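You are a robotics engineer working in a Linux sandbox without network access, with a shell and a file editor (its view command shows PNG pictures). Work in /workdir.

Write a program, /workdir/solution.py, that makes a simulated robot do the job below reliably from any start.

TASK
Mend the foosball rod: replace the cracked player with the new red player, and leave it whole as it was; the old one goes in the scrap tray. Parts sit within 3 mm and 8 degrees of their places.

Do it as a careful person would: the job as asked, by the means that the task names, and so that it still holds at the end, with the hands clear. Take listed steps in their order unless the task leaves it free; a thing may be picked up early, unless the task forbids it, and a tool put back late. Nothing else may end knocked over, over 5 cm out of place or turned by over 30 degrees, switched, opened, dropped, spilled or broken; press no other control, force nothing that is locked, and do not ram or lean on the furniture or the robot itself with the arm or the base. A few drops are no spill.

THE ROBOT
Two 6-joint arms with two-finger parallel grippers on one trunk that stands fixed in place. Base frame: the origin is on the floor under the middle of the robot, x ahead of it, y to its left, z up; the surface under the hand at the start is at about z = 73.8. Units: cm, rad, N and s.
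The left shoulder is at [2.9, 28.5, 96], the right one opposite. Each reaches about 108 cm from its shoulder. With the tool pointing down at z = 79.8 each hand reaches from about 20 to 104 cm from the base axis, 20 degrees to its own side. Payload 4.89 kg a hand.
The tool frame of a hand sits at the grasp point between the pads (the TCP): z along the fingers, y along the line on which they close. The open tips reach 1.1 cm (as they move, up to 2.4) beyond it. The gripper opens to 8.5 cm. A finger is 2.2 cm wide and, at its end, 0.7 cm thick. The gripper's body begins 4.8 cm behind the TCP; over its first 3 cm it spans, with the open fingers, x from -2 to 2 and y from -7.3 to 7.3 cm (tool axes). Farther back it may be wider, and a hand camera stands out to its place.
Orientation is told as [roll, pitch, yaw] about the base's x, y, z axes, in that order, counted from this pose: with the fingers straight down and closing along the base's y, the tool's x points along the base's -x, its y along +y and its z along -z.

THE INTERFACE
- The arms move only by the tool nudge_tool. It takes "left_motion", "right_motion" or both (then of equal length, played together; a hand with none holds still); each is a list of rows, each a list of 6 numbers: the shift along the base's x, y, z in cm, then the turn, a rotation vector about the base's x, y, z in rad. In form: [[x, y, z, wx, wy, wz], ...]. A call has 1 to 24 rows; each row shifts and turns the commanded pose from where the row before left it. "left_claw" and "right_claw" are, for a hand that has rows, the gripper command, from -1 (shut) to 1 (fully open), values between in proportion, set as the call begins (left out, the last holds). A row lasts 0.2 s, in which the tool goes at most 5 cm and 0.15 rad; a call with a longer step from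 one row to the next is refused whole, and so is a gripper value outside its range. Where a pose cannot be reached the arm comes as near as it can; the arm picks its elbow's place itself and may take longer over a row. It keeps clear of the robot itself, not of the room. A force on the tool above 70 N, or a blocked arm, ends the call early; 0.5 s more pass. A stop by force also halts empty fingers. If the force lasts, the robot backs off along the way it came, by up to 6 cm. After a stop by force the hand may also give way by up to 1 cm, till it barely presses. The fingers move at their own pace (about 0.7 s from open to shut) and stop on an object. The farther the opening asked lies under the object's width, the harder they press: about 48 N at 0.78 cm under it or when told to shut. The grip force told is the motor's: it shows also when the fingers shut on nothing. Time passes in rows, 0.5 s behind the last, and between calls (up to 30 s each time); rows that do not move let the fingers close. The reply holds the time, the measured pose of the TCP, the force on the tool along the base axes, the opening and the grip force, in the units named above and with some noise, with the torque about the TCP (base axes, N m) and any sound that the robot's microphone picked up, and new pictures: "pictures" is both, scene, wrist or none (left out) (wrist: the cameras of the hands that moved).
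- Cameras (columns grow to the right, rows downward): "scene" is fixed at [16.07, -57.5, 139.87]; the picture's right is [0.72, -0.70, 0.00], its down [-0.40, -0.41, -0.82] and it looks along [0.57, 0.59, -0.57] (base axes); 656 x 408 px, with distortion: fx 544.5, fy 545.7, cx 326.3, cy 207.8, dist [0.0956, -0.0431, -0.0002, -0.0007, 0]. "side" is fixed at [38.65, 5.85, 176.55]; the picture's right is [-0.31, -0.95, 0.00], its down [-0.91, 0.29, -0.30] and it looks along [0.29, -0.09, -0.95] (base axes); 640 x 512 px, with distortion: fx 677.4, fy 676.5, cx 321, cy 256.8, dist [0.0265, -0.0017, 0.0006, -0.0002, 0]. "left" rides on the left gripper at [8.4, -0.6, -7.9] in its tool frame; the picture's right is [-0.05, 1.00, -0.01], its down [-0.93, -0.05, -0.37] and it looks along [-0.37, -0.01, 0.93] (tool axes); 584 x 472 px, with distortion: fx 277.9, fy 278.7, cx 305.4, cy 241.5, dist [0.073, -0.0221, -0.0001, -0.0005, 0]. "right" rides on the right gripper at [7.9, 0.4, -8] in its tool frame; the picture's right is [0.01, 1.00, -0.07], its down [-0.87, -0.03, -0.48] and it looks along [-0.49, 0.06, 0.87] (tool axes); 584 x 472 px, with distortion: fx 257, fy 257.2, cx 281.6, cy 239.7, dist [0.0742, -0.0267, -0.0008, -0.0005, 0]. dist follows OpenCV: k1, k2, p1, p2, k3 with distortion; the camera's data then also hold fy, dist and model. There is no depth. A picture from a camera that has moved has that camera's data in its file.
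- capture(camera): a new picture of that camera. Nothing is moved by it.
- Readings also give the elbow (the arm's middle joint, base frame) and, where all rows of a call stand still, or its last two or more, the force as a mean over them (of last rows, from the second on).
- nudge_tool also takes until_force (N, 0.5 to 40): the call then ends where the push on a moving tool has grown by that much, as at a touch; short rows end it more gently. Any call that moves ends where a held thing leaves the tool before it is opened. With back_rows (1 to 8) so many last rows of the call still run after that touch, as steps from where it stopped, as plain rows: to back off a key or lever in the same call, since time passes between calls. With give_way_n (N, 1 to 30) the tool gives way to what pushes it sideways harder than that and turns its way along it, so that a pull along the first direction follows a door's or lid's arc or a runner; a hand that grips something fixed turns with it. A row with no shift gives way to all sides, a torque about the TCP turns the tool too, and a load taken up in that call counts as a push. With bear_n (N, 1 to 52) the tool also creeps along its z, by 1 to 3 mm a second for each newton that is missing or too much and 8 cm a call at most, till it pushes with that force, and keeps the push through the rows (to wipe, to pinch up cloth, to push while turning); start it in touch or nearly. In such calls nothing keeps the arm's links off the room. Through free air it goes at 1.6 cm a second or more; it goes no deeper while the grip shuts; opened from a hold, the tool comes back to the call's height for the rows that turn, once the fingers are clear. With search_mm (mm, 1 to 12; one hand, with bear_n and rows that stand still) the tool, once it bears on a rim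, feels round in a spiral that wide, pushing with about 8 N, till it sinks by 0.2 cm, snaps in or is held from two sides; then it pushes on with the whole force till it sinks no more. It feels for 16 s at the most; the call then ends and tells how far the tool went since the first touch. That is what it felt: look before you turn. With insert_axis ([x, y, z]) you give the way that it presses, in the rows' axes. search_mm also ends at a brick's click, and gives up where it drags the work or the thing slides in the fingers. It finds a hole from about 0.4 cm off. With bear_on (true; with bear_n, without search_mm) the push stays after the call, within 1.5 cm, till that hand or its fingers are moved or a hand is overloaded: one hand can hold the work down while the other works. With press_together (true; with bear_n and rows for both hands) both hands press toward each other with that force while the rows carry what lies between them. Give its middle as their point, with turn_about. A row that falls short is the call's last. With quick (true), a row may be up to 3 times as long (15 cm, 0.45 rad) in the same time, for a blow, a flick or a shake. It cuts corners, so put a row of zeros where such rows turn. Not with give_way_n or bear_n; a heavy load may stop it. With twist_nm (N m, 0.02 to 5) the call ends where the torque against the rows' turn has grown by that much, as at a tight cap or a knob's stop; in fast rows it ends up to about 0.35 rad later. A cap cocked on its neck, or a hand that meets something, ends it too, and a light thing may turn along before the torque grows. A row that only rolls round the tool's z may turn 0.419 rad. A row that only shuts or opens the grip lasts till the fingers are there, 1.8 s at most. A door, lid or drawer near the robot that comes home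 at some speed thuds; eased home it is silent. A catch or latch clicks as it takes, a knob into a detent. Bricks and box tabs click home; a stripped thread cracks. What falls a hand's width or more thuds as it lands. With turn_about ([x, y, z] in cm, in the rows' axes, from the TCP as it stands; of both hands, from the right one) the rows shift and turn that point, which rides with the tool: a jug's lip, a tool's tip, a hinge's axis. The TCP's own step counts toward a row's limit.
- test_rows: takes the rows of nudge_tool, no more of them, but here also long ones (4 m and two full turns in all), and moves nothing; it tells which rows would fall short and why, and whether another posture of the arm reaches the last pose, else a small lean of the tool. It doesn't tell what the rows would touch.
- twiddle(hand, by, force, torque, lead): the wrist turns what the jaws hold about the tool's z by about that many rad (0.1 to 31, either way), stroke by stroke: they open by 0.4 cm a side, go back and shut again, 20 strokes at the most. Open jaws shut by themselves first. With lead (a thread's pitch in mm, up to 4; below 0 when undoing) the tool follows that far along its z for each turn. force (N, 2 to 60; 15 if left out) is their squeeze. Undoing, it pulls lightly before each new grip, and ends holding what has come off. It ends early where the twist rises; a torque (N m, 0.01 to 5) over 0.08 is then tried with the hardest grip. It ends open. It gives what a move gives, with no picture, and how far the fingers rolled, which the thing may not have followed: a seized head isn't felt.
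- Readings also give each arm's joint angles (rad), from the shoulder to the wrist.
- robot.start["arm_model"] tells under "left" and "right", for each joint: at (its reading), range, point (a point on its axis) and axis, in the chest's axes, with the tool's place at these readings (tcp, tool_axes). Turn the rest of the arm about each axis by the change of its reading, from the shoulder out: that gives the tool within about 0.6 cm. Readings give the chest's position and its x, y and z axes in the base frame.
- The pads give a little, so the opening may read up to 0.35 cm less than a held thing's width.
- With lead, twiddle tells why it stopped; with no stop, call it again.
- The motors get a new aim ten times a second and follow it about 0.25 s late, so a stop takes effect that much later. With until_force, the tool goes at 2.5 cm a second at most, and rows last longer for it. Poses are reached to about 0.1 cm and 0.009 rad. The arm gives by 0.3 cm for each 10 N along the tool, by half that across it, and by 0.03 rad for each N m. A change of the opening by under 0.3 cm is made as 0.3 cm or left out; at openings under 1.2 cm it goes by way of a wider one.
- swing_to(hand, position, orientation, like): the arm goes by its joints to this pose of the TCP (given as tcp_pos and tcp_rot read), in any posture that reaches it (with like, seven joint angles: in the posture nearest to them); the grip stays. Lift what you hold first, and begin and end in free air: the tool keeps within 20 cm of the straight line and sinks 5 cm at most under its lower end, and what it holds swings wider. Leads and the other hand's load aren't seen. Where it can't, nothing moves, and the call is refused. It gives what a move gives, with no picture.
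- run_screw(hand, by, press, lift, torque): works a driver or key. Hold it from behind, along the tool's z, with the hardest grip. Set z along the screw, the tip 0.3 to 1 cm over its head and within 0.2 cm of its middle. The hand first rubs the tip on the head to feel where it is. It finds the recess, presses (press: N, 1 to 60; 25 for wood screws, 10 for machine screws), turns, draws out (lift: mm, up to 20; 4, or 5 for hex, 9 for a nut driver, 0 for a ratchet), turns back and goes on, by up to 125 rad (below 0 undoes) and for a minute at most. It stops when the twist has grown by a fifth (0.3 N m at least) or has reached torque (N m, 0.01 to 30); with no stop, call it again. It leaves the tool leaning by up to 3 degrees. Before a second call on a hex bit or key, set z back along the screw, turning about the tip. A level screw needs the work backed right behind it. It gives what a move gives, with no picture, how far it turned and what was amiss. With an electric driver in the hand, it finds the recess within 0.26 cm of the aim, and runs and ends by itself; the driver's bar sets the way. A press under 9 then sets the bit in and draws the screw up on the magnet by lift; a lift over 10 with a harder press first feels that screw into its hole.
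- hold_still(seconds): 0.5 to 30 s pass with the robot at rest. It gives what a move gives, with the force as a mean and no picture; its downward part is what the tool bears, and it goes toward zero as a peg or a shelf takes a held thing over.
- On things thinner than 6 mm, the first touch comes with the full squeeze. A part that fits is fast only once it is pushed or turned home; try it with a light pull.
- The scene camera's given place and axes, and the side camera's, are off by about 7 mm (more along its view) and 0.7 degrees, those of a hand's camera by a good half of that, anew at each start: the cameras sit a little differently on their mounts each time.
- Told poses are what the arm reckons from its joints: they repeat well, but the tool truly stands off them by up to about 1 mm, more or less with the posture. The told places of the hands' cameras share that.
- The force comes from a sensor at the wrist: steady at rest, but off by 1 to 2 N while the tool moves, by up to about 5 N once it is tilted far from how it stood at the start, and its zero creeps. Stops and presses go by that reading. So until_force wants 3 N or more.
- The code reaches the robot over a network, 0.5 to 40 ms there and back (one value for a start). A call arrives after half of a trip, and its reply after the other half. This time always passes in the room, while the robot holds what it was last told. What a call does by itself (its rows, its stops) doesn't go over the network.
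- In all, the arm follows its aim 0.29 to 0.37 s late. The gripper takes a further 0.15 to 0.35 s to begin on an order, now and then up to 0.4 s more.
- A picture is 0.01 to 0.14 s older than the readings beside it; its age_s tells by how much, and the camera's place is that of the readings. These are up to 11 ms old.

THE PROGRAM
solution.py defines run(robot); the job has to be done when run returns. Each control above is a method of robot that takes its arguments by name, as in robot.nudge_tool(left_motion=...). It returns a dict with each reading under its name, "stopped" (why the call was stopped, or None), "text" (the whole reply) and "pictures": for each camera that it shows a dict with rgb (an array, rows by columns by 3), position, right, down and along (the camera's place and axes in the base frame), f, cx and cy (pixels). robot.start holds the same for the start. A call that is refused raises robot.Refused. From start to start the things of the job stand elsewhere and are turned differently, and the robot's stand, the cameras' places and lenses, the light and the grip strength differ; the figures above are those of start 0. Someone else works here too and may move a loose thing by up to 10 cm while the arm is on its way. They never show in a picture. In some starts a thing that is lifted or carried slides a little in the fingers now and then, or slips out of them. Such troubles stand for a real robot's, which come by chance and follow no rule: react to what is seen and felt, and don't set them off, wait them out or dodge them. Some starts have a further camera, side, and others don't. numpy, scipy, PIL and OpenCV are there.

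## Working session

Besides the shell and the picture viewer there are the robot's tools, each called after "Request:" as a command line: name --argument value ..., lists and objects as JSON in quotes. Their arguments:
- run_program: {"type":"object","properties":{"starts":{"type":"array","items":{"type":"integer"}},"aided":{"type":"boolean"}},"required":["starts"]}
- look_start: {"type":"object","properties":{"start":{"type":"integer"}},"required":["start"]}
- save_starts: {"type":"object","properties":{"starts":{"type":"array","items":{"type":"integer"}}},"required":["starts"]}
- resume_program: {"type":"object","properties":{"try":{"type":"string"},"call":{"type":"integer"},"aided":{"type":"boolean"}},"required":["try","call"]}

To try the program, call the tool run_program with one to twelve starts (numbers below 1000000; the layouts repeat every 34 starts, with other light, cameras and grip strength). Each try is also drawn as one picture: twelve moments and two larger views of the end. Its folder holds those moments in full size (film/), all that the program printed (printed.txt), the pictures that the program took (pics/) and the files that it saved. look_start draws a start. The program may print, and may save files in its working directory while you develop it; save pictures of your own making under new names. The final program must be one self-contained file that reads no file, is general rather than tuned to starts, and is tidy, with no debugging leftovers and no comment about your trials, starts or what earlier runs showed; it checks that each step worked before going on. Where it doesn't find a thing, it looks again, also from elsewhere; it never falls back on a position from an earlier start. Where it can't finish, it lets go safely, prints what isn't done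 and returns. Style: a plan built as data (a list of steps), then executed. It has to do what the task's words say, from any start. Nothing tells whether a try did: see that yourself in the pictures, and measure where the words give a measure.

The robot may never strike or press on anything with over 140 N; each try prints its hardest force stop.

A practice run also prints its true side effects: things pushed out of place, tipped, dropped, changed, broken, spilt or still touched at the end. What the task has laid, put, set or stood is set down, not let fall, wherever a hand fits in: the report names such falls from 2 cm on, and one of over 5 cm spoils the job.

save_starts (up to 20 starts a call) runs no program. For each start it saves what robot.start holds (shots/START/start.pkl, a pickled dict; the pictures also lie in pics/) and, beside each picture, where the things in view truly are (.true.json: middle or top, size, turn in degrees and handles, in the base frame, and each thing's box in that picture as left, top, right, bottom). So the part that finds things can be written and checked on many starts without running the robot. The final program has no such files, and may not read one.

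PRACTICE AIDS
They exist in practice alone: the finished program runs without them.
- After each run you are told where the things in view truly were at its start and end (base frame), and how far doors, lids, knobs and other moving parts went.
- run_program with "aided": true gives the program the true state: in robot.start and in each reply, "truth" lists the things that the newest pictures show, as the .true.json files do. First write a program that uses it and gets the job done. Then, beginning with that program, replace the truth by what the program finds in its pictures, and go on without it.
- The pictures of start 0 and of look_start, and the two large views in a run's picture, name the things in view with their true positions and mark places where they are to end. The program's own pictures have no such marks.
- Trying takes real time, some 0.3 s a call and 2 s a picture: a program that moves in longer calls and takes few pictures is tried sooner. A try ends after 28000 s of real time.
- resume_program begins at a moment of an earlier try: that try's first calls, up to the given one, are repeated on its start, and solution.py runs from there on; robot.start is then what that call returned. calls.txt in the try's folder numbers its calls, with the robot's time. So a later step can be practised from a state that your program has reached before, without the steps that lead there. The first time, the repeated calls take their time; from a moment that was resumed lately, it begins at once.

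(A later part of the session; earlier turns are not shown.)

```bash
                if next_transfer(bench, arms, part, way.goal, goals_for, regrasps - 1):
                    return way
    return None


E
cat > src/p6_job.py <<'E'
# ------------------------------------------------------------------------------------- the job

SEEN = 0.55    # the least rating at which a thing counts as seen

# Stances to look from, for the right arm (the left one's are mirrored): heading from straight
# across the bench, tilt (degrees), and the TCP's place short of, beside and over the stand.
OVERVIEWS = [(0, 15, 12, 13, 36), (0, 15, 12, -13, 36)]
CLOSE_VIEWS = [(70, -15, 4, 7, 36), (75, 30, 8, 0, 19), (5, 45, 8, 0, 15), (-60, 25, 8, 0, 19)]
FURTHER_VIEWS = [(70, 0, 14, 4, 36), (-60, 0, 14, -4, 36)]


class Mender:
    """Carries out the steps of the plan."""

    def __init__(self, robot):
        self.robot = robot
        self.bench = Bench()
        self.arms = [Arm(robot, "right"), Arm(robot, "left")]    # the better placed one first
        self.active = None
        self.survey_views = []

    # Moving about

    def room(self, arm, gap, but=None):
        boxes, level, load = self.bench.boxes(but), self.bench.level, arm.load_spheres()
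        return lambda stances: np.min([arm.room(stances, opening, boxes, level, load)
                                       for opening in {round(arm.gap, 1), round(gap, 1)}], 0)

    def go(self, arm, stance, gap=None):
        """Travel to a stance by a way that is clear."""
        rows = route(arm, stance, self.room(arm, arm.gap if gap is None else gap))
        if rows is None:
            raise Setback("there is no clear way for the hand")
        if arm.follow(rows, gap=gap):
            raise Setback("the arm was stopped on its way")

    def withdraw(self, arm):
        self.go(arm, np.r_[arm.base + (32, -16 * arm.mirror, 20), 0, 0])

    def engage(self, arm):
        """Give one arm the bench to itself."""
        if arm is not self.active:
            self.withdraw(next(other for other in self.arms if other is not arm))
            self.active = arm

    def look_from(self, arm, places):
        """Pictures from those of these places round the stand that the arm can get to."""
        views = []
        gap = None if arm.load else WIDE_OPEN
        for heading, tilt, short, beside, over in places:
            heading = bearing(self.bench.stand[:3, 1]) + arm.mirror * heading * DEG
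            offset = UP * over - short * toward(heading) + arm.mirror * beside * toward(heading + QUARTER)
            wish = np.r_[self.bench.stand[:3, 3] + offset, heading, tilt * DEG]
            inward = np.r_[unit((arm.base - wish[:3]) * (1, 1, 0)), 0, 0]
            stances = wish + np.arange(25)[:, None] * inward
            free = (self.room(arm, gap or arm.gap)(stances) > 2) & (arm.posture(stances)[0] < 79)
            if free.any():
                self.go(arm, stances[free.argmax()], gap)
                views.append(arm.look())
        if not views:
            raise Setback("the hand can't get to where it would see the bench")
        return views

    def look_at(self, arm, point, but):
        """A near picture of a place on the bench, from where nothing hides it."""
        turns = grid(np.arange(-180, 180, 20) * DEG, np.array([-15, 5, 25, 40]) * DEG, (19, 25, 32))
        stances = np.c_[np.zeros((len(turns), 3)), turns[:, :2]]
        axes = tool_pose(stances)[:, :3, :3]
        rays = axes @ unit(np.array([-0.33, 0, 1])) * turns[:, 2:]
        stances[:, :3] = point - rays - axes @ arm.lens
        lines = point - rays[:, None] * np.linspace(0.2, 1, 16)[:, None]
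        open_view = self.bench.boxes(but).distance(lines).min(1)
        costs = (2 * np.maximum(3 - open_view, 0) + np.abs(turns[:, 1]) + 0.1 * turns[:, 2]
                 + 0.3 * np.abs(arm.swing(stances)))
        costs[self.room(arm, WIDE_OPEN)(stances) < 1.5] = np.inf
        if np.isinf(costs.min()):
            raise Setback("the hand can't get near enough for a good look")
        self.go(arm, stances[costs.argmin()], WIDE_OPEN)
        return arm.look()

    # Finding things

    def sight_stand(self, pictures):
        """The stand's likely poses in these pictures, the best first."""
        arms = {arm.side: arm for arm in self.arms}
        slides = grid(np.arange(45, 106, 1.2), np.arange(-60, 61, 1.2), np.arange(-150, -29, 20) * DEG)
        found = [locate(WHOLE_ROD, [frame(UP * BENCH_LEVEL)], slides,
                        [arms[name].view(picture) if name in arms else View(picture)], step=1.2)
                 for name, picture in pictures.items()]
        support = [rating + sum(max(agreed - 0.3, 0) for other, agreed in found
                                if other is not pose and length(other[:3, 3] - pose[:3, 3]) < 5) / 2
                   for pose, rating in found]
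        return [found[i][0] for i in np.argsort(support)[::-1] if support[i] > 0.45]

    def stand_guesses(self):
        """Poses that the stand may have: from the first pictures, then from other places."""
        yield from self.sight_stand(self.robot.start["pictures"])
        for across, arm in product((30, 5), list(self.arms)):
            self.bench.stand = None
            self.engage(arm)
            self.go(arm, np.array([58, -across * arm.mirror, BENCH_LEVEL + 42, 0, 15 * DEG]))
            yield from self.sight_stand({name: self.robot.capture(camera=name)["pictures"][name]
                                         for name in (arm.side, "scene")})

    def calibrate(self, arm, views, jump):
        """Fit the stand's pose, and that of the camera on its mount, to pictures of the stand."""
        stand, mount = self.bench.stand, arm.mount.copy()
        solids = STAND + [solid for part in self.bench.parts.values() if part.on_rod
                          for solid in placed(part.kind.solids, frame(UP * part.seat))]
        leeway = 0.002 if any(other.calibrated for other in self.arms) else 2.0
        spread = [leeway] * 3 + [leeway / 20] + [0.4, 0.4, 0.7] + [0.01] * 3

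        def pose_of(values):
            return moved(stand, values[:3], UP * values[3])

        self.bench.stand = pose_of(fit(solids, pose_of, spread, views, jump=jump,
                                       mount_of=lambda values: mount @ frame(values[4:7], values[7:])))
        return rating_at(solids, self.bench.stand, views)

    def find_stand(self):
        """Find the stand and the leaflet behind it, and choose the arm to work with."""
        bench = self.bench
        for bench.stand in self.stand_guesses():
            at_top = np.array([np.r_[carry(bench.stand, UP * 30), bearing(bench.stand[:3, 0]) + turn,
                                     ROD_TILTS[0]] for turn in (0, np.pi)])
            self.arms.sort(key=lambda arm: arm.posture(at_top)[0].min())
            self.engage(self.arms[0])
            views = self.survey_views = self.look_from(self.arms[0], OVERVIEWS)
            levels = [moved(bench.stand, UP * rise) for rise in (-1.6, -0.8, 0, 0.8, 1.6)]
            near = grid(*[np.arange(-7, 8)] * 2, np.arange(-60, 61, 20) * DEG)
            bench.stand = locate(WHOLE_ROD, levels, near, views, step=1.0, tries=1)[0]
            if self.calibrate(self.arms[0], views, 1.5) > SEEN:
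                break
        else:
            raise GiveUp("the rod's stand was not found")
        behind = grid(*[np.arange(-24, 25, 1.5)] * 2, np.arange(-30, 31, 10) * DEG)
        leaflet, rating = locate(LEAFLET, [bench.stand @ frame((14, 16, 0))], behind, views,
                                 bench.screens(), step=1.5)
        bench.leaflet = leaflet if rating > 0.7 else None

    def measure_stand(self):
        """Look at the stand from all round, which fixes its place and calibrates the camera."""
        arm, bench = self.arms[0], self.bench
        views = self.survey_views = self.survey_views + self.look_from(arm, CLOSE_VIEWS)
        self.calibrate(arm, views, 1.2)
        if self.calibrate(arm, views, 0.3) < SEEN:
            raise Setback("the near pictures don't show the stand where it should be")
        arm.calibrated = True
        if bench.leaflet is not None:
            bench.leaflet = follow_up(LEAFLET, bench.leaflet, views[:2], bench.screens()[:-len(LEAFLET_STRIPS)])[0]
        bench.note_bare_spots(views[:3])

    def overviews(self, arm):
        """Sets of pictures of the whole bench: those at hand, then new ones, then more."""
        if self.survey_views:
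            yield self.survey_views
        views = self.look_from(arm, OVERVIEWS)
        yield views
        yield views + self.look_from(arm, FURTHER_VIEWS)

    def find_tray(self):
        bench = self.bench
        slides = bench.search_slides(1.2, np.arange(0, 180, 30) * DEG, "tray")
        for views in self.overviews(self.active):
            tray = locate(TRAY, [bench.stand], slides, views[:4], bench.screens(), step=1.2)[0]
            tray, rating = settle(TRAY, tray, views[:4], bench.screens())
            if rating > 0.65:
                bench.tray = tray
                return
        raise Setback("the scrap tray was not found")

    def sight_part(self, part, slides, views, tries):
        """The best match for a loose part among slides from the stand, on any of its faces."""
        bench, kind = self.bench, part.kind
        inside = bench.in_tray(np.c_[slides[:, :2], 0 * slides[:, 2]] + bench.stand[:3, 3])
        screens = bench.screens(part)
        grounds = [(~inside, bench.level, screens + placed(TRAY, bench.tray)),
                   (inside, bench.level + TRAY_FLOOR, screens)]
        found = [(None, 0.0)]
        for (there, level, hiding), face in product(grounds, kind.faces()):
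            if kind.round and upright(face):
                there = there & (slides[:, 2] == 0)
            if there.any():
                start = kind.resting(bench.stand @ face, level)
                pose = locate(kind.solids, [start], slides[there], views, hiding, tries=tries)[0]
                found.append(settle(kind.solids, pose, views, hiding))
        return max(found, key=lambda item: item[1])

    def find_part(self, name):
        """Search the bench for a loose part, and make sure of it from near."""
        bench, part, arm = self.bench, self.bench.parts[name], self.active
        part.pose = None
        slides = bench.search_slides(0.6, np.arange(0, 360, 20) * DEG, part)
        for views in self.overviews(arm):
            for _ in range(2):
                guess, rating = self.sight_part(part, slides, views, 8)
                if rating < 0.4:
                    break
                apart = length(slides[:, :2] + bench.stand[:2, 3] - guess[:2, 3])
                view = self.look_at(arm, carry(guess, part.kind.middle), part)
                pose, rating = self.sight_part(part, slides[apart < 7], [view], 3)
                if rating > SEEN + 0.05:
                    part.pose = pose
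                    return
                slides = slides[apart > 1.5]
        raise Setback(f"the {name} was not found")

    def confirm(self, arm, part, pose):
        """Look whether a part lies about where it should; returns its pose as seen now."""
        seen, rating = follow_up(part.kind.solids, pose, [arm.look()], self.bench.screens(part),
                                 turns=not (part.kind.round and upright(pose)))
        part.pose = seen if rating > SEEN else None
        if part.pose is None:
            raise Setback(f"the {part.name} is not where it was")
        return seen

    # Handling parts

    def close_in(self, arm, stance, width, opening):
        """Go the last stretch to a part and shut the jaws. Tells whether they hold it."""
        arm.trim(backed(stance, STAND_OFF))
        arm.shift(stance[:3] - arm.stance[:3], 0.5, until_force=6)
        if length(stance[:3] - arm.stance[:3]) < 0.7:
            arm.stay(3, gap=0)
            if abs(arm.gap - width) < 0.3:
                return True
        self.let_go(arm, opening)
        return False

    @staticmethod
    def let_go(arm, opening):
        arm.load = None
        arm.stay(2, gap=opening)
        arm.shift(-STAND_OFF * arm.tool[:3, 2], 1.3)

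    def pick(self, part, way):
        """Take a part and lift it off the rod or the bench."""
        arm, pose = way.arm, way.start
        self.go(arm, backed(way.stance(pose), STAND_OFF), way.opening)
        if not part.on_rod:
            pose = self.confirm(arm, part, pose)
            if length(pose[:3, 3] - way.start[:3, 3]) > 0.7:
                raise Setback(f"the {part.name} has moved")
        if not self.close_in(arm, way.stance(pose), way.width, way.opening):
            part.pose = None
            raise Setback(f"the jaws did not close on the {part.name}")
        arm.load, arm.hold = part, way.hold.copy()
        arm.hold[[0, 2], 3] = (np.linalg.inv(arm.tool) @ pose)[[0, 2], 3]
        from_rod, part.on_rod, part.pose = part.on_rod, False, None
        if from_rod and part.kind.press_fit:
            arm.shift(UP * 2, 0.3)
        rise = ROD_TOP + 1.5 - self.foot_height(arm) if from_rod else 4.0
        if arm.shift(UP * rise, 1.0):
            raise Setback(f"the {part.name} does not come free")

    def foot_height(self, arm):
        """How high the lowest point of the held part is over the bench."""
        return carry(arm.tool @ arm.hold, arm.load.kind.corners)[:, 2].min() - self.bench.level

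    def check_hold(self, arm):
        arm.look(at_load=True)

    def set_down(self, part, way):
        """Lower the held part until it stands, let go, and look that it stays."""
        arm = way.arm
        self.go(arm, raised(stance_of(way.goal @ np.linalg.inv(arm.hold)), 4.0))
        self.check_hold(arm)
        drop = self.foot_height(arm) + self.bench.level - carry(way.goal, part.kind.corners)[:, 2].min()
        steps = np.r_[np.full(7, (drop - 0.6) / 7), np.full(8, 0.15)]
        arm.nudge(np.outer(steps, (0, 0, -1, 0, 0, 0)), until_force=4)
        pose = moved(way.goal, ((arm.tool @ arm.hold)[:3, 3] - way.goal[:3, 3]) * (1, 1, 0))
        self.let_go(arm, way.opening)
        self.confirm(arm, part, pose)

    def thread(self, part, way):
        """Bring the held part over the rod's end and down to its seat."""
        arm = way.arm
        seat = part.seat + part.kind.low[2]
        hover = raised(stance_of(way.goal @ np.linalg.inv(arm.hold)), ROD_TOP + 1.5 - seat)
        self.go(arm, hover)
        self.check_hold(arm)
        arm.trim(raised(hover, -0.9))
        arm.shift(UP * (ROD_TOP - 1.0 - self.foot_height(arm)), 0.2, until_force=4)
        for reach in (4, 7):
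            if self.foot_height(arm) > ROD_TOP - 0.8:
                arm.stay(bear_n=8, search_mm=reach, insert_axis=[0, 0, -1])
        if self.foot_height(arm) > ROD_TOP - 0.8:
            arm.shift(UP * 2.5, 1.0)
            raise Setback(f"the {part.name} did not go onto the rod")
        drop = self.foot_height(arm) - seat
        if drop > 0.2:
            count = int(np.ceil(max(drop - 0.5, 0) / 0.5))
            steps = np.r_[np.full(count, (drop - 0.5) / max(count, 1)), np.full(6, 0.15)]
            arm.nudge(np.outer(steps, (0, 0, -1, 0, 0, 0)), until_force=8)
        if part.kind.press_fit:
            arm.stay(5, bear_n=25, insert_axis=[0, 0, -1])
            arm.stay(5, bear_n=48, insert_axis=[0, 0, -1])
            arm.stay(3)
            for _ in range(4):
                arm.nudge([[0, 0, 0.05, 0, 0, 0], [0] * 6, [0] * 6])
        part.on_rod = True
        self.let_go(arm, way.opening)

    def plan_transfer(self, part, goals_for):
        """The next transfer toward the goals, and whether it is the last."""
        pose = self.bench.pose(part)
        for arms, regrasps in product((self.arms[:1], self.arms), range(3)):
            way = next_transfer(self.bench, arms, part, pose, goals_for, regrasps)
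            if way:
                return way, not regrasps
        raise GiveUp(f"no hand can move the {part.name} from where it is")

    def bring(self, name, goals_for, put):
        """Bring a part to one of its goals, by way of the bench where it needs another grasp."""
        part, last = self.bench.parts[name], False
        self.survey_views = []
        while not last:
            if self.bench.pose(part) is None:
                self.find_part(name)
            way, last = self.plan_transfer(part, goals_for)
            self.engage(way.arm)
            self.pick(part, way)
            (put if last else self.set_down)(part, way)

    def take_off(self, name):
        self.bring(name, self.bench.parking, self.set_down)

    def scrap(self, name):
        self.bring(name, self.bench.scrapping, self.set_down)

    def put_on(self, name):
        self.bring(name, self.bench.seating, self.thread)

    def clear_hands(self):
        self.withdraw(self.active)

    def recover(self, setback):
        arm = self.active
        if arm.load:
            arm.load = None
            arm.shift(UP * 3, 1.0, gap=4)


PLAN = [
    ("find the stand", Mender.find_stand),
    ("measure the stand", Mender.measure_stand),
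    ("find the scrap tray", Mender.find_tray),
    ("find the new player", Mender.find_part, "new player"),
    ("take off the grip", Mender.take_off, "grip"),
    ("take off the bumper", Mender.take_off, "bumper"),
    ("take off the top player", Mender.take_off, "top player"),
    ("take off the spacer", Mender.take_off, "spacer"),
    ("scrap the cracked player", Mender.scrap, "cracked player"),
    ("put on the new player", Mender.put_on, "new player"),
    ("put back the spacer", Mender.put_on, "spacer"),
    ("put back the top player", Mender.put_on, "top player"),
    ("put back the bumper", Mender.put_on, "bumper"),
    ("put back the grip", Mender.put_on, "grip"),
    ("take the hands away", Mender.clear_hands),
]


def run(robot):
    mender = Mender(robot)
    for label, action, *arguments in PLAN:
        for _ in range(4):
            try:
                action(mender, *arguments)
                print("done:", label)
                break
            except Setback as setback:
                print(f"{label}: {setback}")
                mender.recover(setback)
        else:
            return
E
python3 - <<'E'
s=open('src/p3_vision.py').read()
i=s.index('def settle(')
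s=s[:i]+'''def rating_at(solids, pose, views, screens=()):
    return rate(solids, pose, np.zeros((1, 3)), views, [view.sight(screens) for view in views])[0]


def settle(solids, pose, views, screens, turns=True):
    """Refine the pose of a thing that rests on the bench. Returns it with its rating."""
    spread = (0.3, 0.3, 0.1 if turns else 1e-4)
    pose = slid(pose, fit(solids, lambda by: slid(pose, by), spread, views, screens))
    return pose, rating_at(solids, pose, views, screens)


def follow_up(solids, pose, views, screens, turns=True):
    """Find a thing again within a centimetre or two of its last pose."""
    near = grid([0], [0], np.array([0, -12, 12] if turns else [0]) * DEG)
    return settle(solids, locate(solids, [pose], near, views, screens, 0.4, 1)[0], views, screens, turns)


'''
s=s.replace('''        depth[[0, -1]] = depth[:, [0, -1]] = 0
        return depth''','''        depth[[0, -1]] = depth[:, [0, -1]] = 0
        return cv2.erode(depth, np.ones((3, 3), np.uint8))''').replace('+ [np.inf]','+ [1e4]')
open('src/p3_vision.py','w').write(s)
s=open('src/p2_shapes.py').read()
s=s.rstrip()+'''
LEAFLET_STRIPS = placed([Solid(None, grid((x, x + 10.5), (y, y + 7.4), (0,)))
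                         for x, y in grid(np.arange(-21, 21, 10.5), np.arange(4) * 7.4)], LEAFLET_LEAN)


'''
open('src/p2_shapes.py','w').write(s)
E
cat > dev/hook.py <<'E'


# ======== practice-only logging
import pickle, sys, time
np.set_printoptions(precision=2,suppress=True,linewidth=220)
_LOG=[]; _M=[]
_TN={'grip':'black rod grip','bumper':'rubber bumper','spacer':'white spacer','top player':'red player','new player':'red player','cracked player':'cracked player'}
def _who():
    f=sys._getframe(2); n=[]
    while f and len(n)<4:
        if not f.f_code.co_name.startswith(('_','<')): n.append(f.f_code.co_name)
        f=f.f_back
    return '<'.join(x for x in n if x not in('nudge','run','bring','look'))
class _Spy:
    def __init__(s,r): s.r=r; s.n=0
    def __getattr__(s,k): return getattr(s.r,k)
    def nudge_tool(s,**a):
        r=s.r.nudge_tool(**a); s.n+=1; h='left' if 'left_motion' in a else 'right'
        ex=[x[:90] for x in r['text'].split('\n') if not x.startswith(('left','right','t:','chest'))]
        print('  #%d'%s.n,r['t'],h[0],_who(),len(a[h+'_motion']),{k:v for k,v in a.items() if k in('until_force','bear_n','search_mm','give_way_n')} or '',r[h+'_tcp_pos'],'F',r[h+'_contact_force'],'gap',r[h+'_finger_gap'],ex or '')
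        return r
    def capture(s,camera):
        r=s.r.capture(camera=camera); s.n+=1; m=_M[0]; b=m.bench
        p=dict(r['pictures'][camera]); a=next((a for a in m.arms if a.side==camera),m.arms[0])
        p.update(n=s.n,who=_who(),truth=r.get('truth'),tool=a.tool,gap=a.gap,mount=a.mount.copy(),load=a.load and a.load.name,hold=None if a.hold is None else a.hold.copy(),stand=b.stand,tray=b.tray,leaflet=b.leaflet,parts={k:(q.on_rod,q.pose) for k,q in b.parts.items()},side=camera,target=getattr(m,'_target',None))
        _LOG.append(p); return r
def _cmp(tag,part,pose):
    T=[t for t in (_LOG[-1]['truth'] or []) if t['name']==_TN[part.name]]
    if pose is None or not T: print('CMP',tag,part.name,None if pose is None else carry(pose,part.kind.middle),[t['centre'] for t in T]); return
    c=carry(pose,part.kind.middle); t=min(T,key=lambda t:length(c-t['centre']))
    print('CMP',tag,part.name,'err',c-t['centre'],'yaw %.0f/%.0f'%(bearing(pose[:3,0])/DEG,t['yaw']),'tilt %.0f/%d'%(np.arccos(np.clip(pose[2,2],-1,1))/DEG,t['tilt']))
def _wrap(cls,name,after):
    f=getattr(cls,name)
    def _g(s,*a,**k):
        if name=='confirm': s._target=(a[1].name,a[2])
        try: return f(s,*a,**k)
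        finally: after(s,*a)
    setattr(cls,name,_g)
_wrap(Mender,'confirm',lambda s,arm,part,*a:_cmp('confirm',part,part.pose))
_wrap(Mender,'check_hold',lambda s,arm,*a:arm.load and _cmp('hold',arm.load,arm.tool@arm.hold))
_ra=rating_at
def rating_at(*a,**k):
    r=_ra(*a,**k); print('  rating %.2f'%r,_who(),a[1][:3,3]); return r
_mi=Mender.__init__
def _init(s,r): _M.append(s); _mi(s,r)
Mender.__init__=_init
_pt=Mender.plan_transfer
def _plan(s,part,*a):
    t=time.process_time(); w,l=_pt(s,part,*a); S=np.linalg.inv(s.bench.stand); d=np.array([1,1,1,1/DEG,1/DEG])
    print('PLAN',part.name,w.arm.side,l,'cost %.1f w %.1f'%(w.cost,w.width),(w.stance(S@w.start)*d).round(),(w.stance(S@w.goal)*d).round(),'cpu %.1f'%(time.process_time()-t)); return w,l
Mender.plan_transfer=_plan
_run=run
def run(robot):
    try: _run(_Spy(robot))
    finally:
        pickle.dump(_LOG,open('log.pkl','wb')); print('cpu',round(time.process_time())); print(' '*2500+'.')
E
cat > dev/build.sh <<'E'
cd /workdir; cat src/p*.py > solution.py; [ "$1" = final ] || cat dev/hook.py $2 >> solution.py; python3 -c "import ast;ast.parse(open('/workdir/solution.py').read())"; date
E
cat > dev/t3.py <<'E'
exec(open('dev/vt.py').read())
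from ls import things
import json
class Fake:
    def __init__(s,d): s.start=d
for s in range(int(sys.argv[1]),34,2):
    d=pickle.load(open(f'shots/{s}/start.pkl','rb')); th=things(s); m=Mender(Fake(d)); b=m.bench; b.stand=T=true_stand(th); t0=time.time()
    t=[t for f in glob.glob(f'shots/{s}/pics/*.true.json') for t in json.load(open(f))['things'] if 'top' in t][0]
    b.tray=frame([*t['top'][:2],b.level],UP*t['yaw']*DEG)
    b.leaflet,sc=max([locate(LEAFLET,[T@frame((14,16,0))],grid(*[np.arange(-22,22.1,1.5)]*2,np.arange(-30,31,10)*DEG),[View(d['pictures'][c])],step=1.5) for c in('scene','side')],key=lambda x:x[1])
    n=tfind(th,'red player')[0]; b.parts['new player'].pose=frame(n['centre'],UP*n['yaw']*DEG)@frame(-PLAYER.middle)
    b.bare_spots=carry(T,grid(np.arange(-27,28,3),np.arange(-15,10,3),[0]))
    top=np.array([np.r_[carry(T,UP*30),bearing(T[:3,0])+k,ROD_TILTS[0]] for k in(0,np.pi)]); m.arms.sort(key=lambda a:a.posture(top)[0].min())
    o=[]
    def setst(a,st,gap):
        P=tool_pose(st); a.reply={a.side+'_tcp_pos':P[:3,3],a.side+'_tcp_rot':Rotation.from_matrix(P[:3,:3]@np.diag([-1,1,-1])).as_euler('xyz'),a.side+'_finger_gap':gap}
    rows=0
    for name,g in [(n,b.parking) for n in('grip','bumper','top player','spacer')]+[('cracked player',b.scrapping)]+[(n,b.seating) for n in('new player','spacer','top player','bumper','grip')]:
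        p=b.parts[name]; last=False
        while not last:
            w,last=m.plan_transfer(p,g); a=w.arm; off=ROD_TOP+1.5-p.seat-p.kind.low[2]; tr=last and g==b.seating
            r1=route(a,backed(w.stance(w.start),5),m.room(a,w.opening)); setst(a,raised(w.stance(w.start),off if p.on_rod else 4),w.width)
            a.load,a.hold=p,w.hold; p.on_rod=False;p.pose=None
            r2=route(a,raised(w.stance(w.goal),off if tr else 4),m.room(a,w.width)); setst(a,backed(w.stance(w.goal),5),w.opening); a.load=None
            p.on_rod=tr; p.pose=None if tr else w.goal; rows+=sum(len(r) for r in(r1,r2) if r is not None)
            o.append('%s%s%s:%.1f%s'%(name[:2],'' if last else '*','' if a is m.arms[0] else '(OTHER)',w.cost,'!'*(r1 is None)+'?'*(r2 is None)))
    print(s,m.arms[0].side[0],'%.2f'%sc,*o,rows,round(time.time()-t0))
E
export OMP_NUM_THREADS=1 OPENBLAS_NUM_THREADS=1; (timeout 500 python3 dev/t3.py 0 & timeout 500 python3 dev/t3.py 1; wait) | sort -n
```

```text
0 r 0.88 gr:1.2 bu:2.5 to:3.0 sp:3.1 cr:4.5 ne:1.8 sp:1.7 to:1.6 bu:1.5 gr:0.5 312 6
1 r 0.82 gr:0.9 bu:2.2 to:2.7 sp:2.9 cr:4.1 ne:2.1 sp:1.9 to:1.8 bu:1.5 gr:0.4 302 5
2 r 0.86 gr:1.2 bu:2.4 to:2.8 sp:3.0 cr:4.7 ne:2.3 sp:1.9 to:1.7 bu:1.5 gr:0.5 302 5
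3 l 0.94 gr:0.9 bu:2.1 to:2.7 sp:2.9 cr:3.7 ne:3.3 sp:1.9 to:1.9 bu:1.6 gr:0.4 338 5
4 l 0.92 gr:1.0 bu:2.1 to:2.6 sp:2.8 cr:4.0 ne:2.9 sp:1.7 to:1.6 bu:1.4 gr:0.6 348 6
5 r 0.91 gr:0.9 bu:2.2 to:2.8 sp:3.0 cr:4.2 ne:2.2 sp:2.2 to:1.8 bu:1.6 gr:0.4 351 6
6 r 0.89 gr:0.9 bu:2.5 to:2.7 sp:2.9 cr:4.4 ne:1.8 sp:1.9 to:1.8 bu:1.6 gr:0.4 292 5
7 r 0.88 gr:1.1 bu:2.3 to:2.8 sp:3.1 cr:3.6 ne*:1.5 ne:4.2 sp:1.9 to:1.8 bu:1.6 gr:0.4 361 6
8 l 0.90 gr:1.1 bu:2.5 to:3.1 sp:3.2 cr:3.6 ne:2.0 sp:1.9 to:1.9 bu:1.6 gr:0.4 290 5
9 r 0.95 gr:1.0 bu:2.1 to:2.7 sp:3.0 cr:3.8 ne:2.5 sp:1.9 to:1.8 bu:1.5 gr:0.4 314 6
10 r 0.95 gr:1.0 bu:2.0 to:2.7 sp:3.0 cr:4.5 ne:2.7 sp:1.7 to:1.6 bu:1.4 gr:0.5 323 6
11 r 0.90 gr:1.1 bu:2.5 to:3.3 sp:3.5 cr:3.7 ne:2.3 sp:1.9 to:1.8 bu:1.7 gr:0.4 305 5
12 r 0.93 gr:1.0 bu:2.1 to:2.6 sp:2.7 cr*:3.6 cr(OTHER):6.8 ne*:1.2 ne:2.7 sp:1.7 to:1.6 bu:1.4 gr:0.6 341 176
13 r 0.96 gr:0.9 bu:2.0 to:2.7 sp:2.8 cr:5.1 ne:5.1 sp:1.8 to:1.8 bu:1.5 gr:0.4 328 6
14 r 0.98 gr:0.9 bu:2.2 to:2.7 sp:2.8 cr:3.5 ne:4.2 sp:1.9 to:1.8 bu:1.6 gr:0.4 340 6
15 r 0.89 gr:0.9 bu:2.1 to:2.9 sp:3.0 cr:3.7 ne:2.0 sp:1.8 to:1.8 bu:1.6 gr:0.4 307 5
16 r 0.92 gr:0.9 bu:2.1 to:2.8 sp:2.9 cr:4.3 ne:2.1 sp:1.9 to:1.9 bu:1.6 gr:0.4 320 6
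17 l 0.87 gr:1.1 bu:2.2 to:3.1 sp:3.4 cr:3.9 ne:2.1 sp:2.4 to:1.8 bu:1.5 gr:0.4 332 6
18 l 0.92 gr:1.1 bu:1.9 to:2.6 sp:3.0 cr:4.4 ne:2.2 sp:1.7 to:1.5 bu:1.3 gr:0.6 272 5
19 r 0.91 gr:1.0 bu:2.3 to:2.7 sp:3.1 cr:4.1 ne:3.6 sp:1.9 to:1.8 bu:1.6 gr:0.4 301 6
20 r 0.81 gr:1.0 bu:2.7 to:3.4 sp:3.5 cr:3.5 ne:2.0 sp:1.9 to:1.8 bu:1.7 gr:0.4 337 6
21 l 0.86 gr:0.9 bu:2.3 to:2.9 sp:3.4 cr:3.7 ne:2.0 sp:1.9 to:1.8 bu:1.6 gr:0.4 313 5
22 r 0.91 gr:0.9 bu:2.5 to:3.4 sp:2.9 cr:5.5 ne*:1.1 ne:5.7 sp:1.9 to:2.6 bu:1.8 gr:0.4 307 6
23 r 0.91 gr:0.9 bu:2.2 to:2.6 sp:2.9 cr:3.5 ne:2.3 sp:1.9 to:1.8 bu:1.6 gr:0.4 305 6
24 l 0.89 gr:1.0 bu:2.3 to:2.7 sp:3.2 cr:3.6 ne:2.5 sp:1.9 to:1.9 bu:1.6 gr:0.4 302 6
25 l 0.93 gr:0.9 bu:2.3 to:2.9 sp:3.2 cr:3.6 ne:2.0 sp:1.8 to:1.9 bu:1.6 gr:0.4 319 5
26 r 0.90 gr:0.9 bu:2.2 to:2.8 sp:2.9 cr:3.5 ne:5.5 sp:1.9 to:1.9 bu:1.6 gr:0.4 350 6
27 r 0.93 gr:1.2 bu:2.3 to:2.6 sp:2.8 cr:7.6 ne:1.7 sp:1.8 to:1.6 bu:1.5 gr:0.6 291 6
28 r 0.89 gr:0.9 bu:2.1 to:2.6 sp:2.9 cr:4.4 ne:3.4 sp:1.9 to:1.8 bu:1.5 gr:0.4 284 6
29 r 0.91 gr:1.1 bu:2.6 to:2.8 sp:3.0 cr:4.1 ne:2.7 sp:1.9 to:1.8 bu:1.7 gr:0.5 333 5
30 r 0.89 gr:1.2 bu:2.1 to:2.9 sp:3.1 cr:4.5 ne:2.4 sp:1.7 to:1.8 bu:1.4 gr:0.5 308 6
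31 r 0.86 gr:0.9 bu:2.6 to:3.0 sp:2.9 cr:4.0 ne:2.4 sp:1.8 to:1.9 bu:1.7 gr:0.4 346 6
32 r 0.92 gr:1.1 bu:2.4 to:3.2 sp:3.3 cr:3.9 ne:1.9 sp:1.8 to:1.8 bu:1.5 gr:0.5 288 6
33 l 0.89 gr:0.9 bu:2.3 to:2.9 sp:3.0 cr:3.7 ne:3.1 sp:1.9 to:1.8 bu:1.6 gr:0.4 314 6
```

```bash
cd /workdir && wc -l src/*.py dev/hook.py && cat dev/build.sh && cat src/p1_geometry.py src/p2_shapes.py
```

```text
   71 src/p1_geometry.py
  101 src/p2_shapes.py
  305 src/p3_vision.py
  254 src/p4_motion.py
  246 src/p5_bench.py
  375 src/p6_job.py
   56 dev/hook.py
 1408 total
cd /workdir; cat src/p*.py > solution.py; [ "$1" = final ] || cat dev/hook.py $2 >> solution.py; python3 -c "import ast;ast.parse(open('/workdir/solution.py').read())"; date
"""Mend the foosball rod.

The grip, bumper, top player and spacer come off the upright rod and are parked on the bench,
the cracked player goes into the scrap tray, and the new player and the parked parts go back on.

Things are found by matching models of their shapes to the pictures. A pose is a 4x4 matrix in
the base frame. A hand always keeps its jaws' line level, so it is told by a "stance" of five
numbers: x, y, z, heading and tilt. Units: cm, rad, N.
"""
from dataclasses import dataclass, field
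from itertools import product

import cv2
import numpy as np
from scipy.spatial.transform import Rotation

# ------------------------------------------------------------------------------------ geometry

UP = np.array([0.0, 0.0, 1.0])
DEG = np.pi / 180
QUARTER = np.pi / 2


def frame(shift=(0, 0, 0), turn=(0, 0, 0)):
    """The pose with this position and this rotation vector."""
    pose = np.eye(4)
    pose[:3, :3] = cv2.Rodrigues(np.array(turn, float))[0]
    pose[:3, 3] = shift
    return pose


def carry(pose, points):
    """Points given in a pose's own axes, in the axes that the pose is given in."""
    return np.asarray(points, float) @ pose[:3, :3].T + pose[:3, 3]


def moved(pose, shift=(0, 0, 0), turn=(0, 0, 0)):
    """A pose turned about its own origin and shifted, both in the base's axes."""
    return frame(pose[:3, 3] + shift, turn) @ frame(-pose[:3, 3]) @ pose


def slid(pose, by):
    """A pose slid over the bench by (x, y, yaw)."""
    return moved(pose, (by[0], by[1], 0), UP * by[2])


def bearing(vector):
    return np.arctan2(vector[1], vector[0])


def toward(heading):
    return np.array([np.cos(heading), np.sin(heading), 0.0])


def wrap(angle):
    return (angle + np.pi) % (2 * np.pi) - np.pi


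def length(vectors):
    return np.linalg.norm(vectors, axis=-1)


def unit(vectors):
    return vectors / np.maximum(length(vectors), 1e-9)[..., None]


def grid(*axes):
    """Every combination of the axes' values, one to a row."""
    return np.stack(np.meshgrid(*axes, indexing="ij"), -1).reshape(-1, len(axes)).astype(float)


# -------------------------------------------------------------------------------------- shapes


@dataclass(eq=False)
class Solid:
    """A convex piece of a thing, and the colour by which it stands out from its surroundings."""
    colour: str | None
    corners: np.ndarray
    printed: bool = False        # lies on another solid's face

    def at(self, pose):
        return Solid(self.colour, carry(pose, self.corners), self.printed)


def block(colour, x, half_y, z, rounding=0.12):
    inset = np.array([rounding, -rounding])
    core = grid(x + inset, (-half_y, half_y) + inset, z + inset)
    outward = np.sign(core - core.mean(0))[:, None] * unit(grid((0, 1), (0, 1), (0, 1))[1:])
    return Solid(colour, (core[:, None] + rounding * outward).reshape(-1, 3))


def lathe(colour, profile, x=0.0, y=0.0):
    """A solid of revolution about an upright axis, from (radius, height) pairs."""
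    angles = np.arange(0, 360, 15) * DEG
    return Solid(colour, np.array([(x + r * np.cos(a), y + r * np.sin(a), z)
                                   for r, z in profile for a in angles]))


def ball(colour, x, radius):
    angles = np.arange(-80, 81, 20) * DEG
    return lathe(colour, radius * np.c_[np.cos(angles), np.sin(angles)], x)


def placed(solids, pose):
    return [solid.at(pose) for solid in solids]


def player_solids(shirt):
    return [block(shirt, (-1.05, 1.3), 0.8, (-1, 1)),
            ball(shirt, -1.77, 0.68),
            block("white", (1.3, 2.35), 0.73, (-0.85, 0.85)),
            block(shirt, (2.35, 4.05), 0.44, (-0.6, 0.6)),
            block("black", (4.05, 5.0), 0.58, (-1, 1))]


@dataclass(eq=False)
class Kind:
    """A kind of part. Its origin is the middle of its bore, z the bore, x toward a player's feet."""
    solids: list
    width: float                 # between the jaws
    hold_at: float               # height over the origin at which the jaws take it
    bite: float                  # how far the finger tips reach past that point
    round: bool = True
    press_fit: bool = False      # closed at the top, and pushed onto the rod's end

    def __post_init__(self):
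        self.corners = np.vstack([solid.corners for solid in self.solids])
        self.low, self.high = self.corners.min(0), self.corners.max(0)
        self.middle = (self.low + self.high) / 2

    def resting(self, pose, level):
        """The pose raised or lowered until the part rests on this level."""
        return moved(pose, UP * (level - carry(pose, self.corners)[:, 2].min()))

    def faces(self):
        """The ways it can lie: upright, then on its side."""
        return [frame(), frame(turn=(0, QUARTER, 0) if self.round else (QUARTER, 0, 0))]


PLAYER = Kind(player_solids("red"), 1.7, 0.0, 0.7, round=False)
CRACKED = Kind(player_solids(None), 1.7, 0.0, 0.7, round=False)
SPACER = Kind([lathe("white", [(0.75, -1.8), (0.75, 1.8)])], 1.48, 0.3, 1.2)
BUMPER = Kind([lathe("black", [(0.93, -0.9), (1.13, -0.4), (1.13, 0.4), (0.93, 0.9)])],
              2.26, 0.0, 0.7)
GRIP = Kind([lathe("black", [(1.08, -3.0), (1.27, 0.5), (1.22, 3.3), (0.7, 3.65), (0.1, 3.75)]),
             lathe("black", [(1.3, -3.75), (1.3, -3.2)])], 2.54, 1.3, 1.5, press_fit=True)

# The stand's origin is on the bench under the rod; x points as the players' feet, y to the back.
STAND = [block("green", (-5.48, 5.48), 3.48, (0, 0.6)),
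         block("green", (-1.9, 1.9), 1.6, (0.6, 3.25))]
STAND += [lathe(None, [(0.32, 0.65), (0.2, 0.8)], x, y) for x in (-4.6, 4.6) for y in (-2.6, 2.6)]
ROD_TOP, ROD_WIDTH = 24.4, 0.8
STACK = {"lower bumper": (BUMPER, 4.3), "bottom player": (PLAYER, 6.18),
         "lower spacer": (SPACER, 8.97), "cracked player": (CRACKED, 11.75),
         "spacer": (SPACER, 14.55), "top player": (PLAYER, 17.34),
         "bumper": (BUMPER, 19.24), "grip": (GRIP, 25.15)}
WHOLE_ROD = STAND + [solid for kind, seat in STACK.values()
                     for solid in placed(kind.solids, frame(UP * seat))]

TRAY_HALF, TRAY_RIM, TRAY_FLOOR = np.array([6.5, 5.0]), 2.8, 0.35
TRAY = [Solid("grey", np.vstack([lathe(None, [(0.8, 0.1), (1.0, TRAY_RIM)], x, y).corners
                                 for x, y in grid((-1, 1), (-1, 1)) * (TRAY_HALF - 1)]))]

# The leaflet's origin is the middle of its front edge. It leans back, and bears a dark panel.
LEAFLET_LEAN = frame(UP * 0.15, (62 * DEG, 0, 0))
LEAFLET = placed([Solid(None, grid((-21, 21), np.linspace(0, 29.7, 7), (0,))),
                  Solid("dark", grid((4.8, 15.5), (1.35, 8.1), (0,)), printed=True)], LEAFLET_LEAN)
LEAFLET_STRIPS = placed([Solid(None, grid((x, x + 10.5), (y, y + 7.4), (0,)))
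                         for x, y in grid(np.arange(-21, 21, 10.5), np.arange(4) * 7.4)], LEAFLET_LEAN)
```

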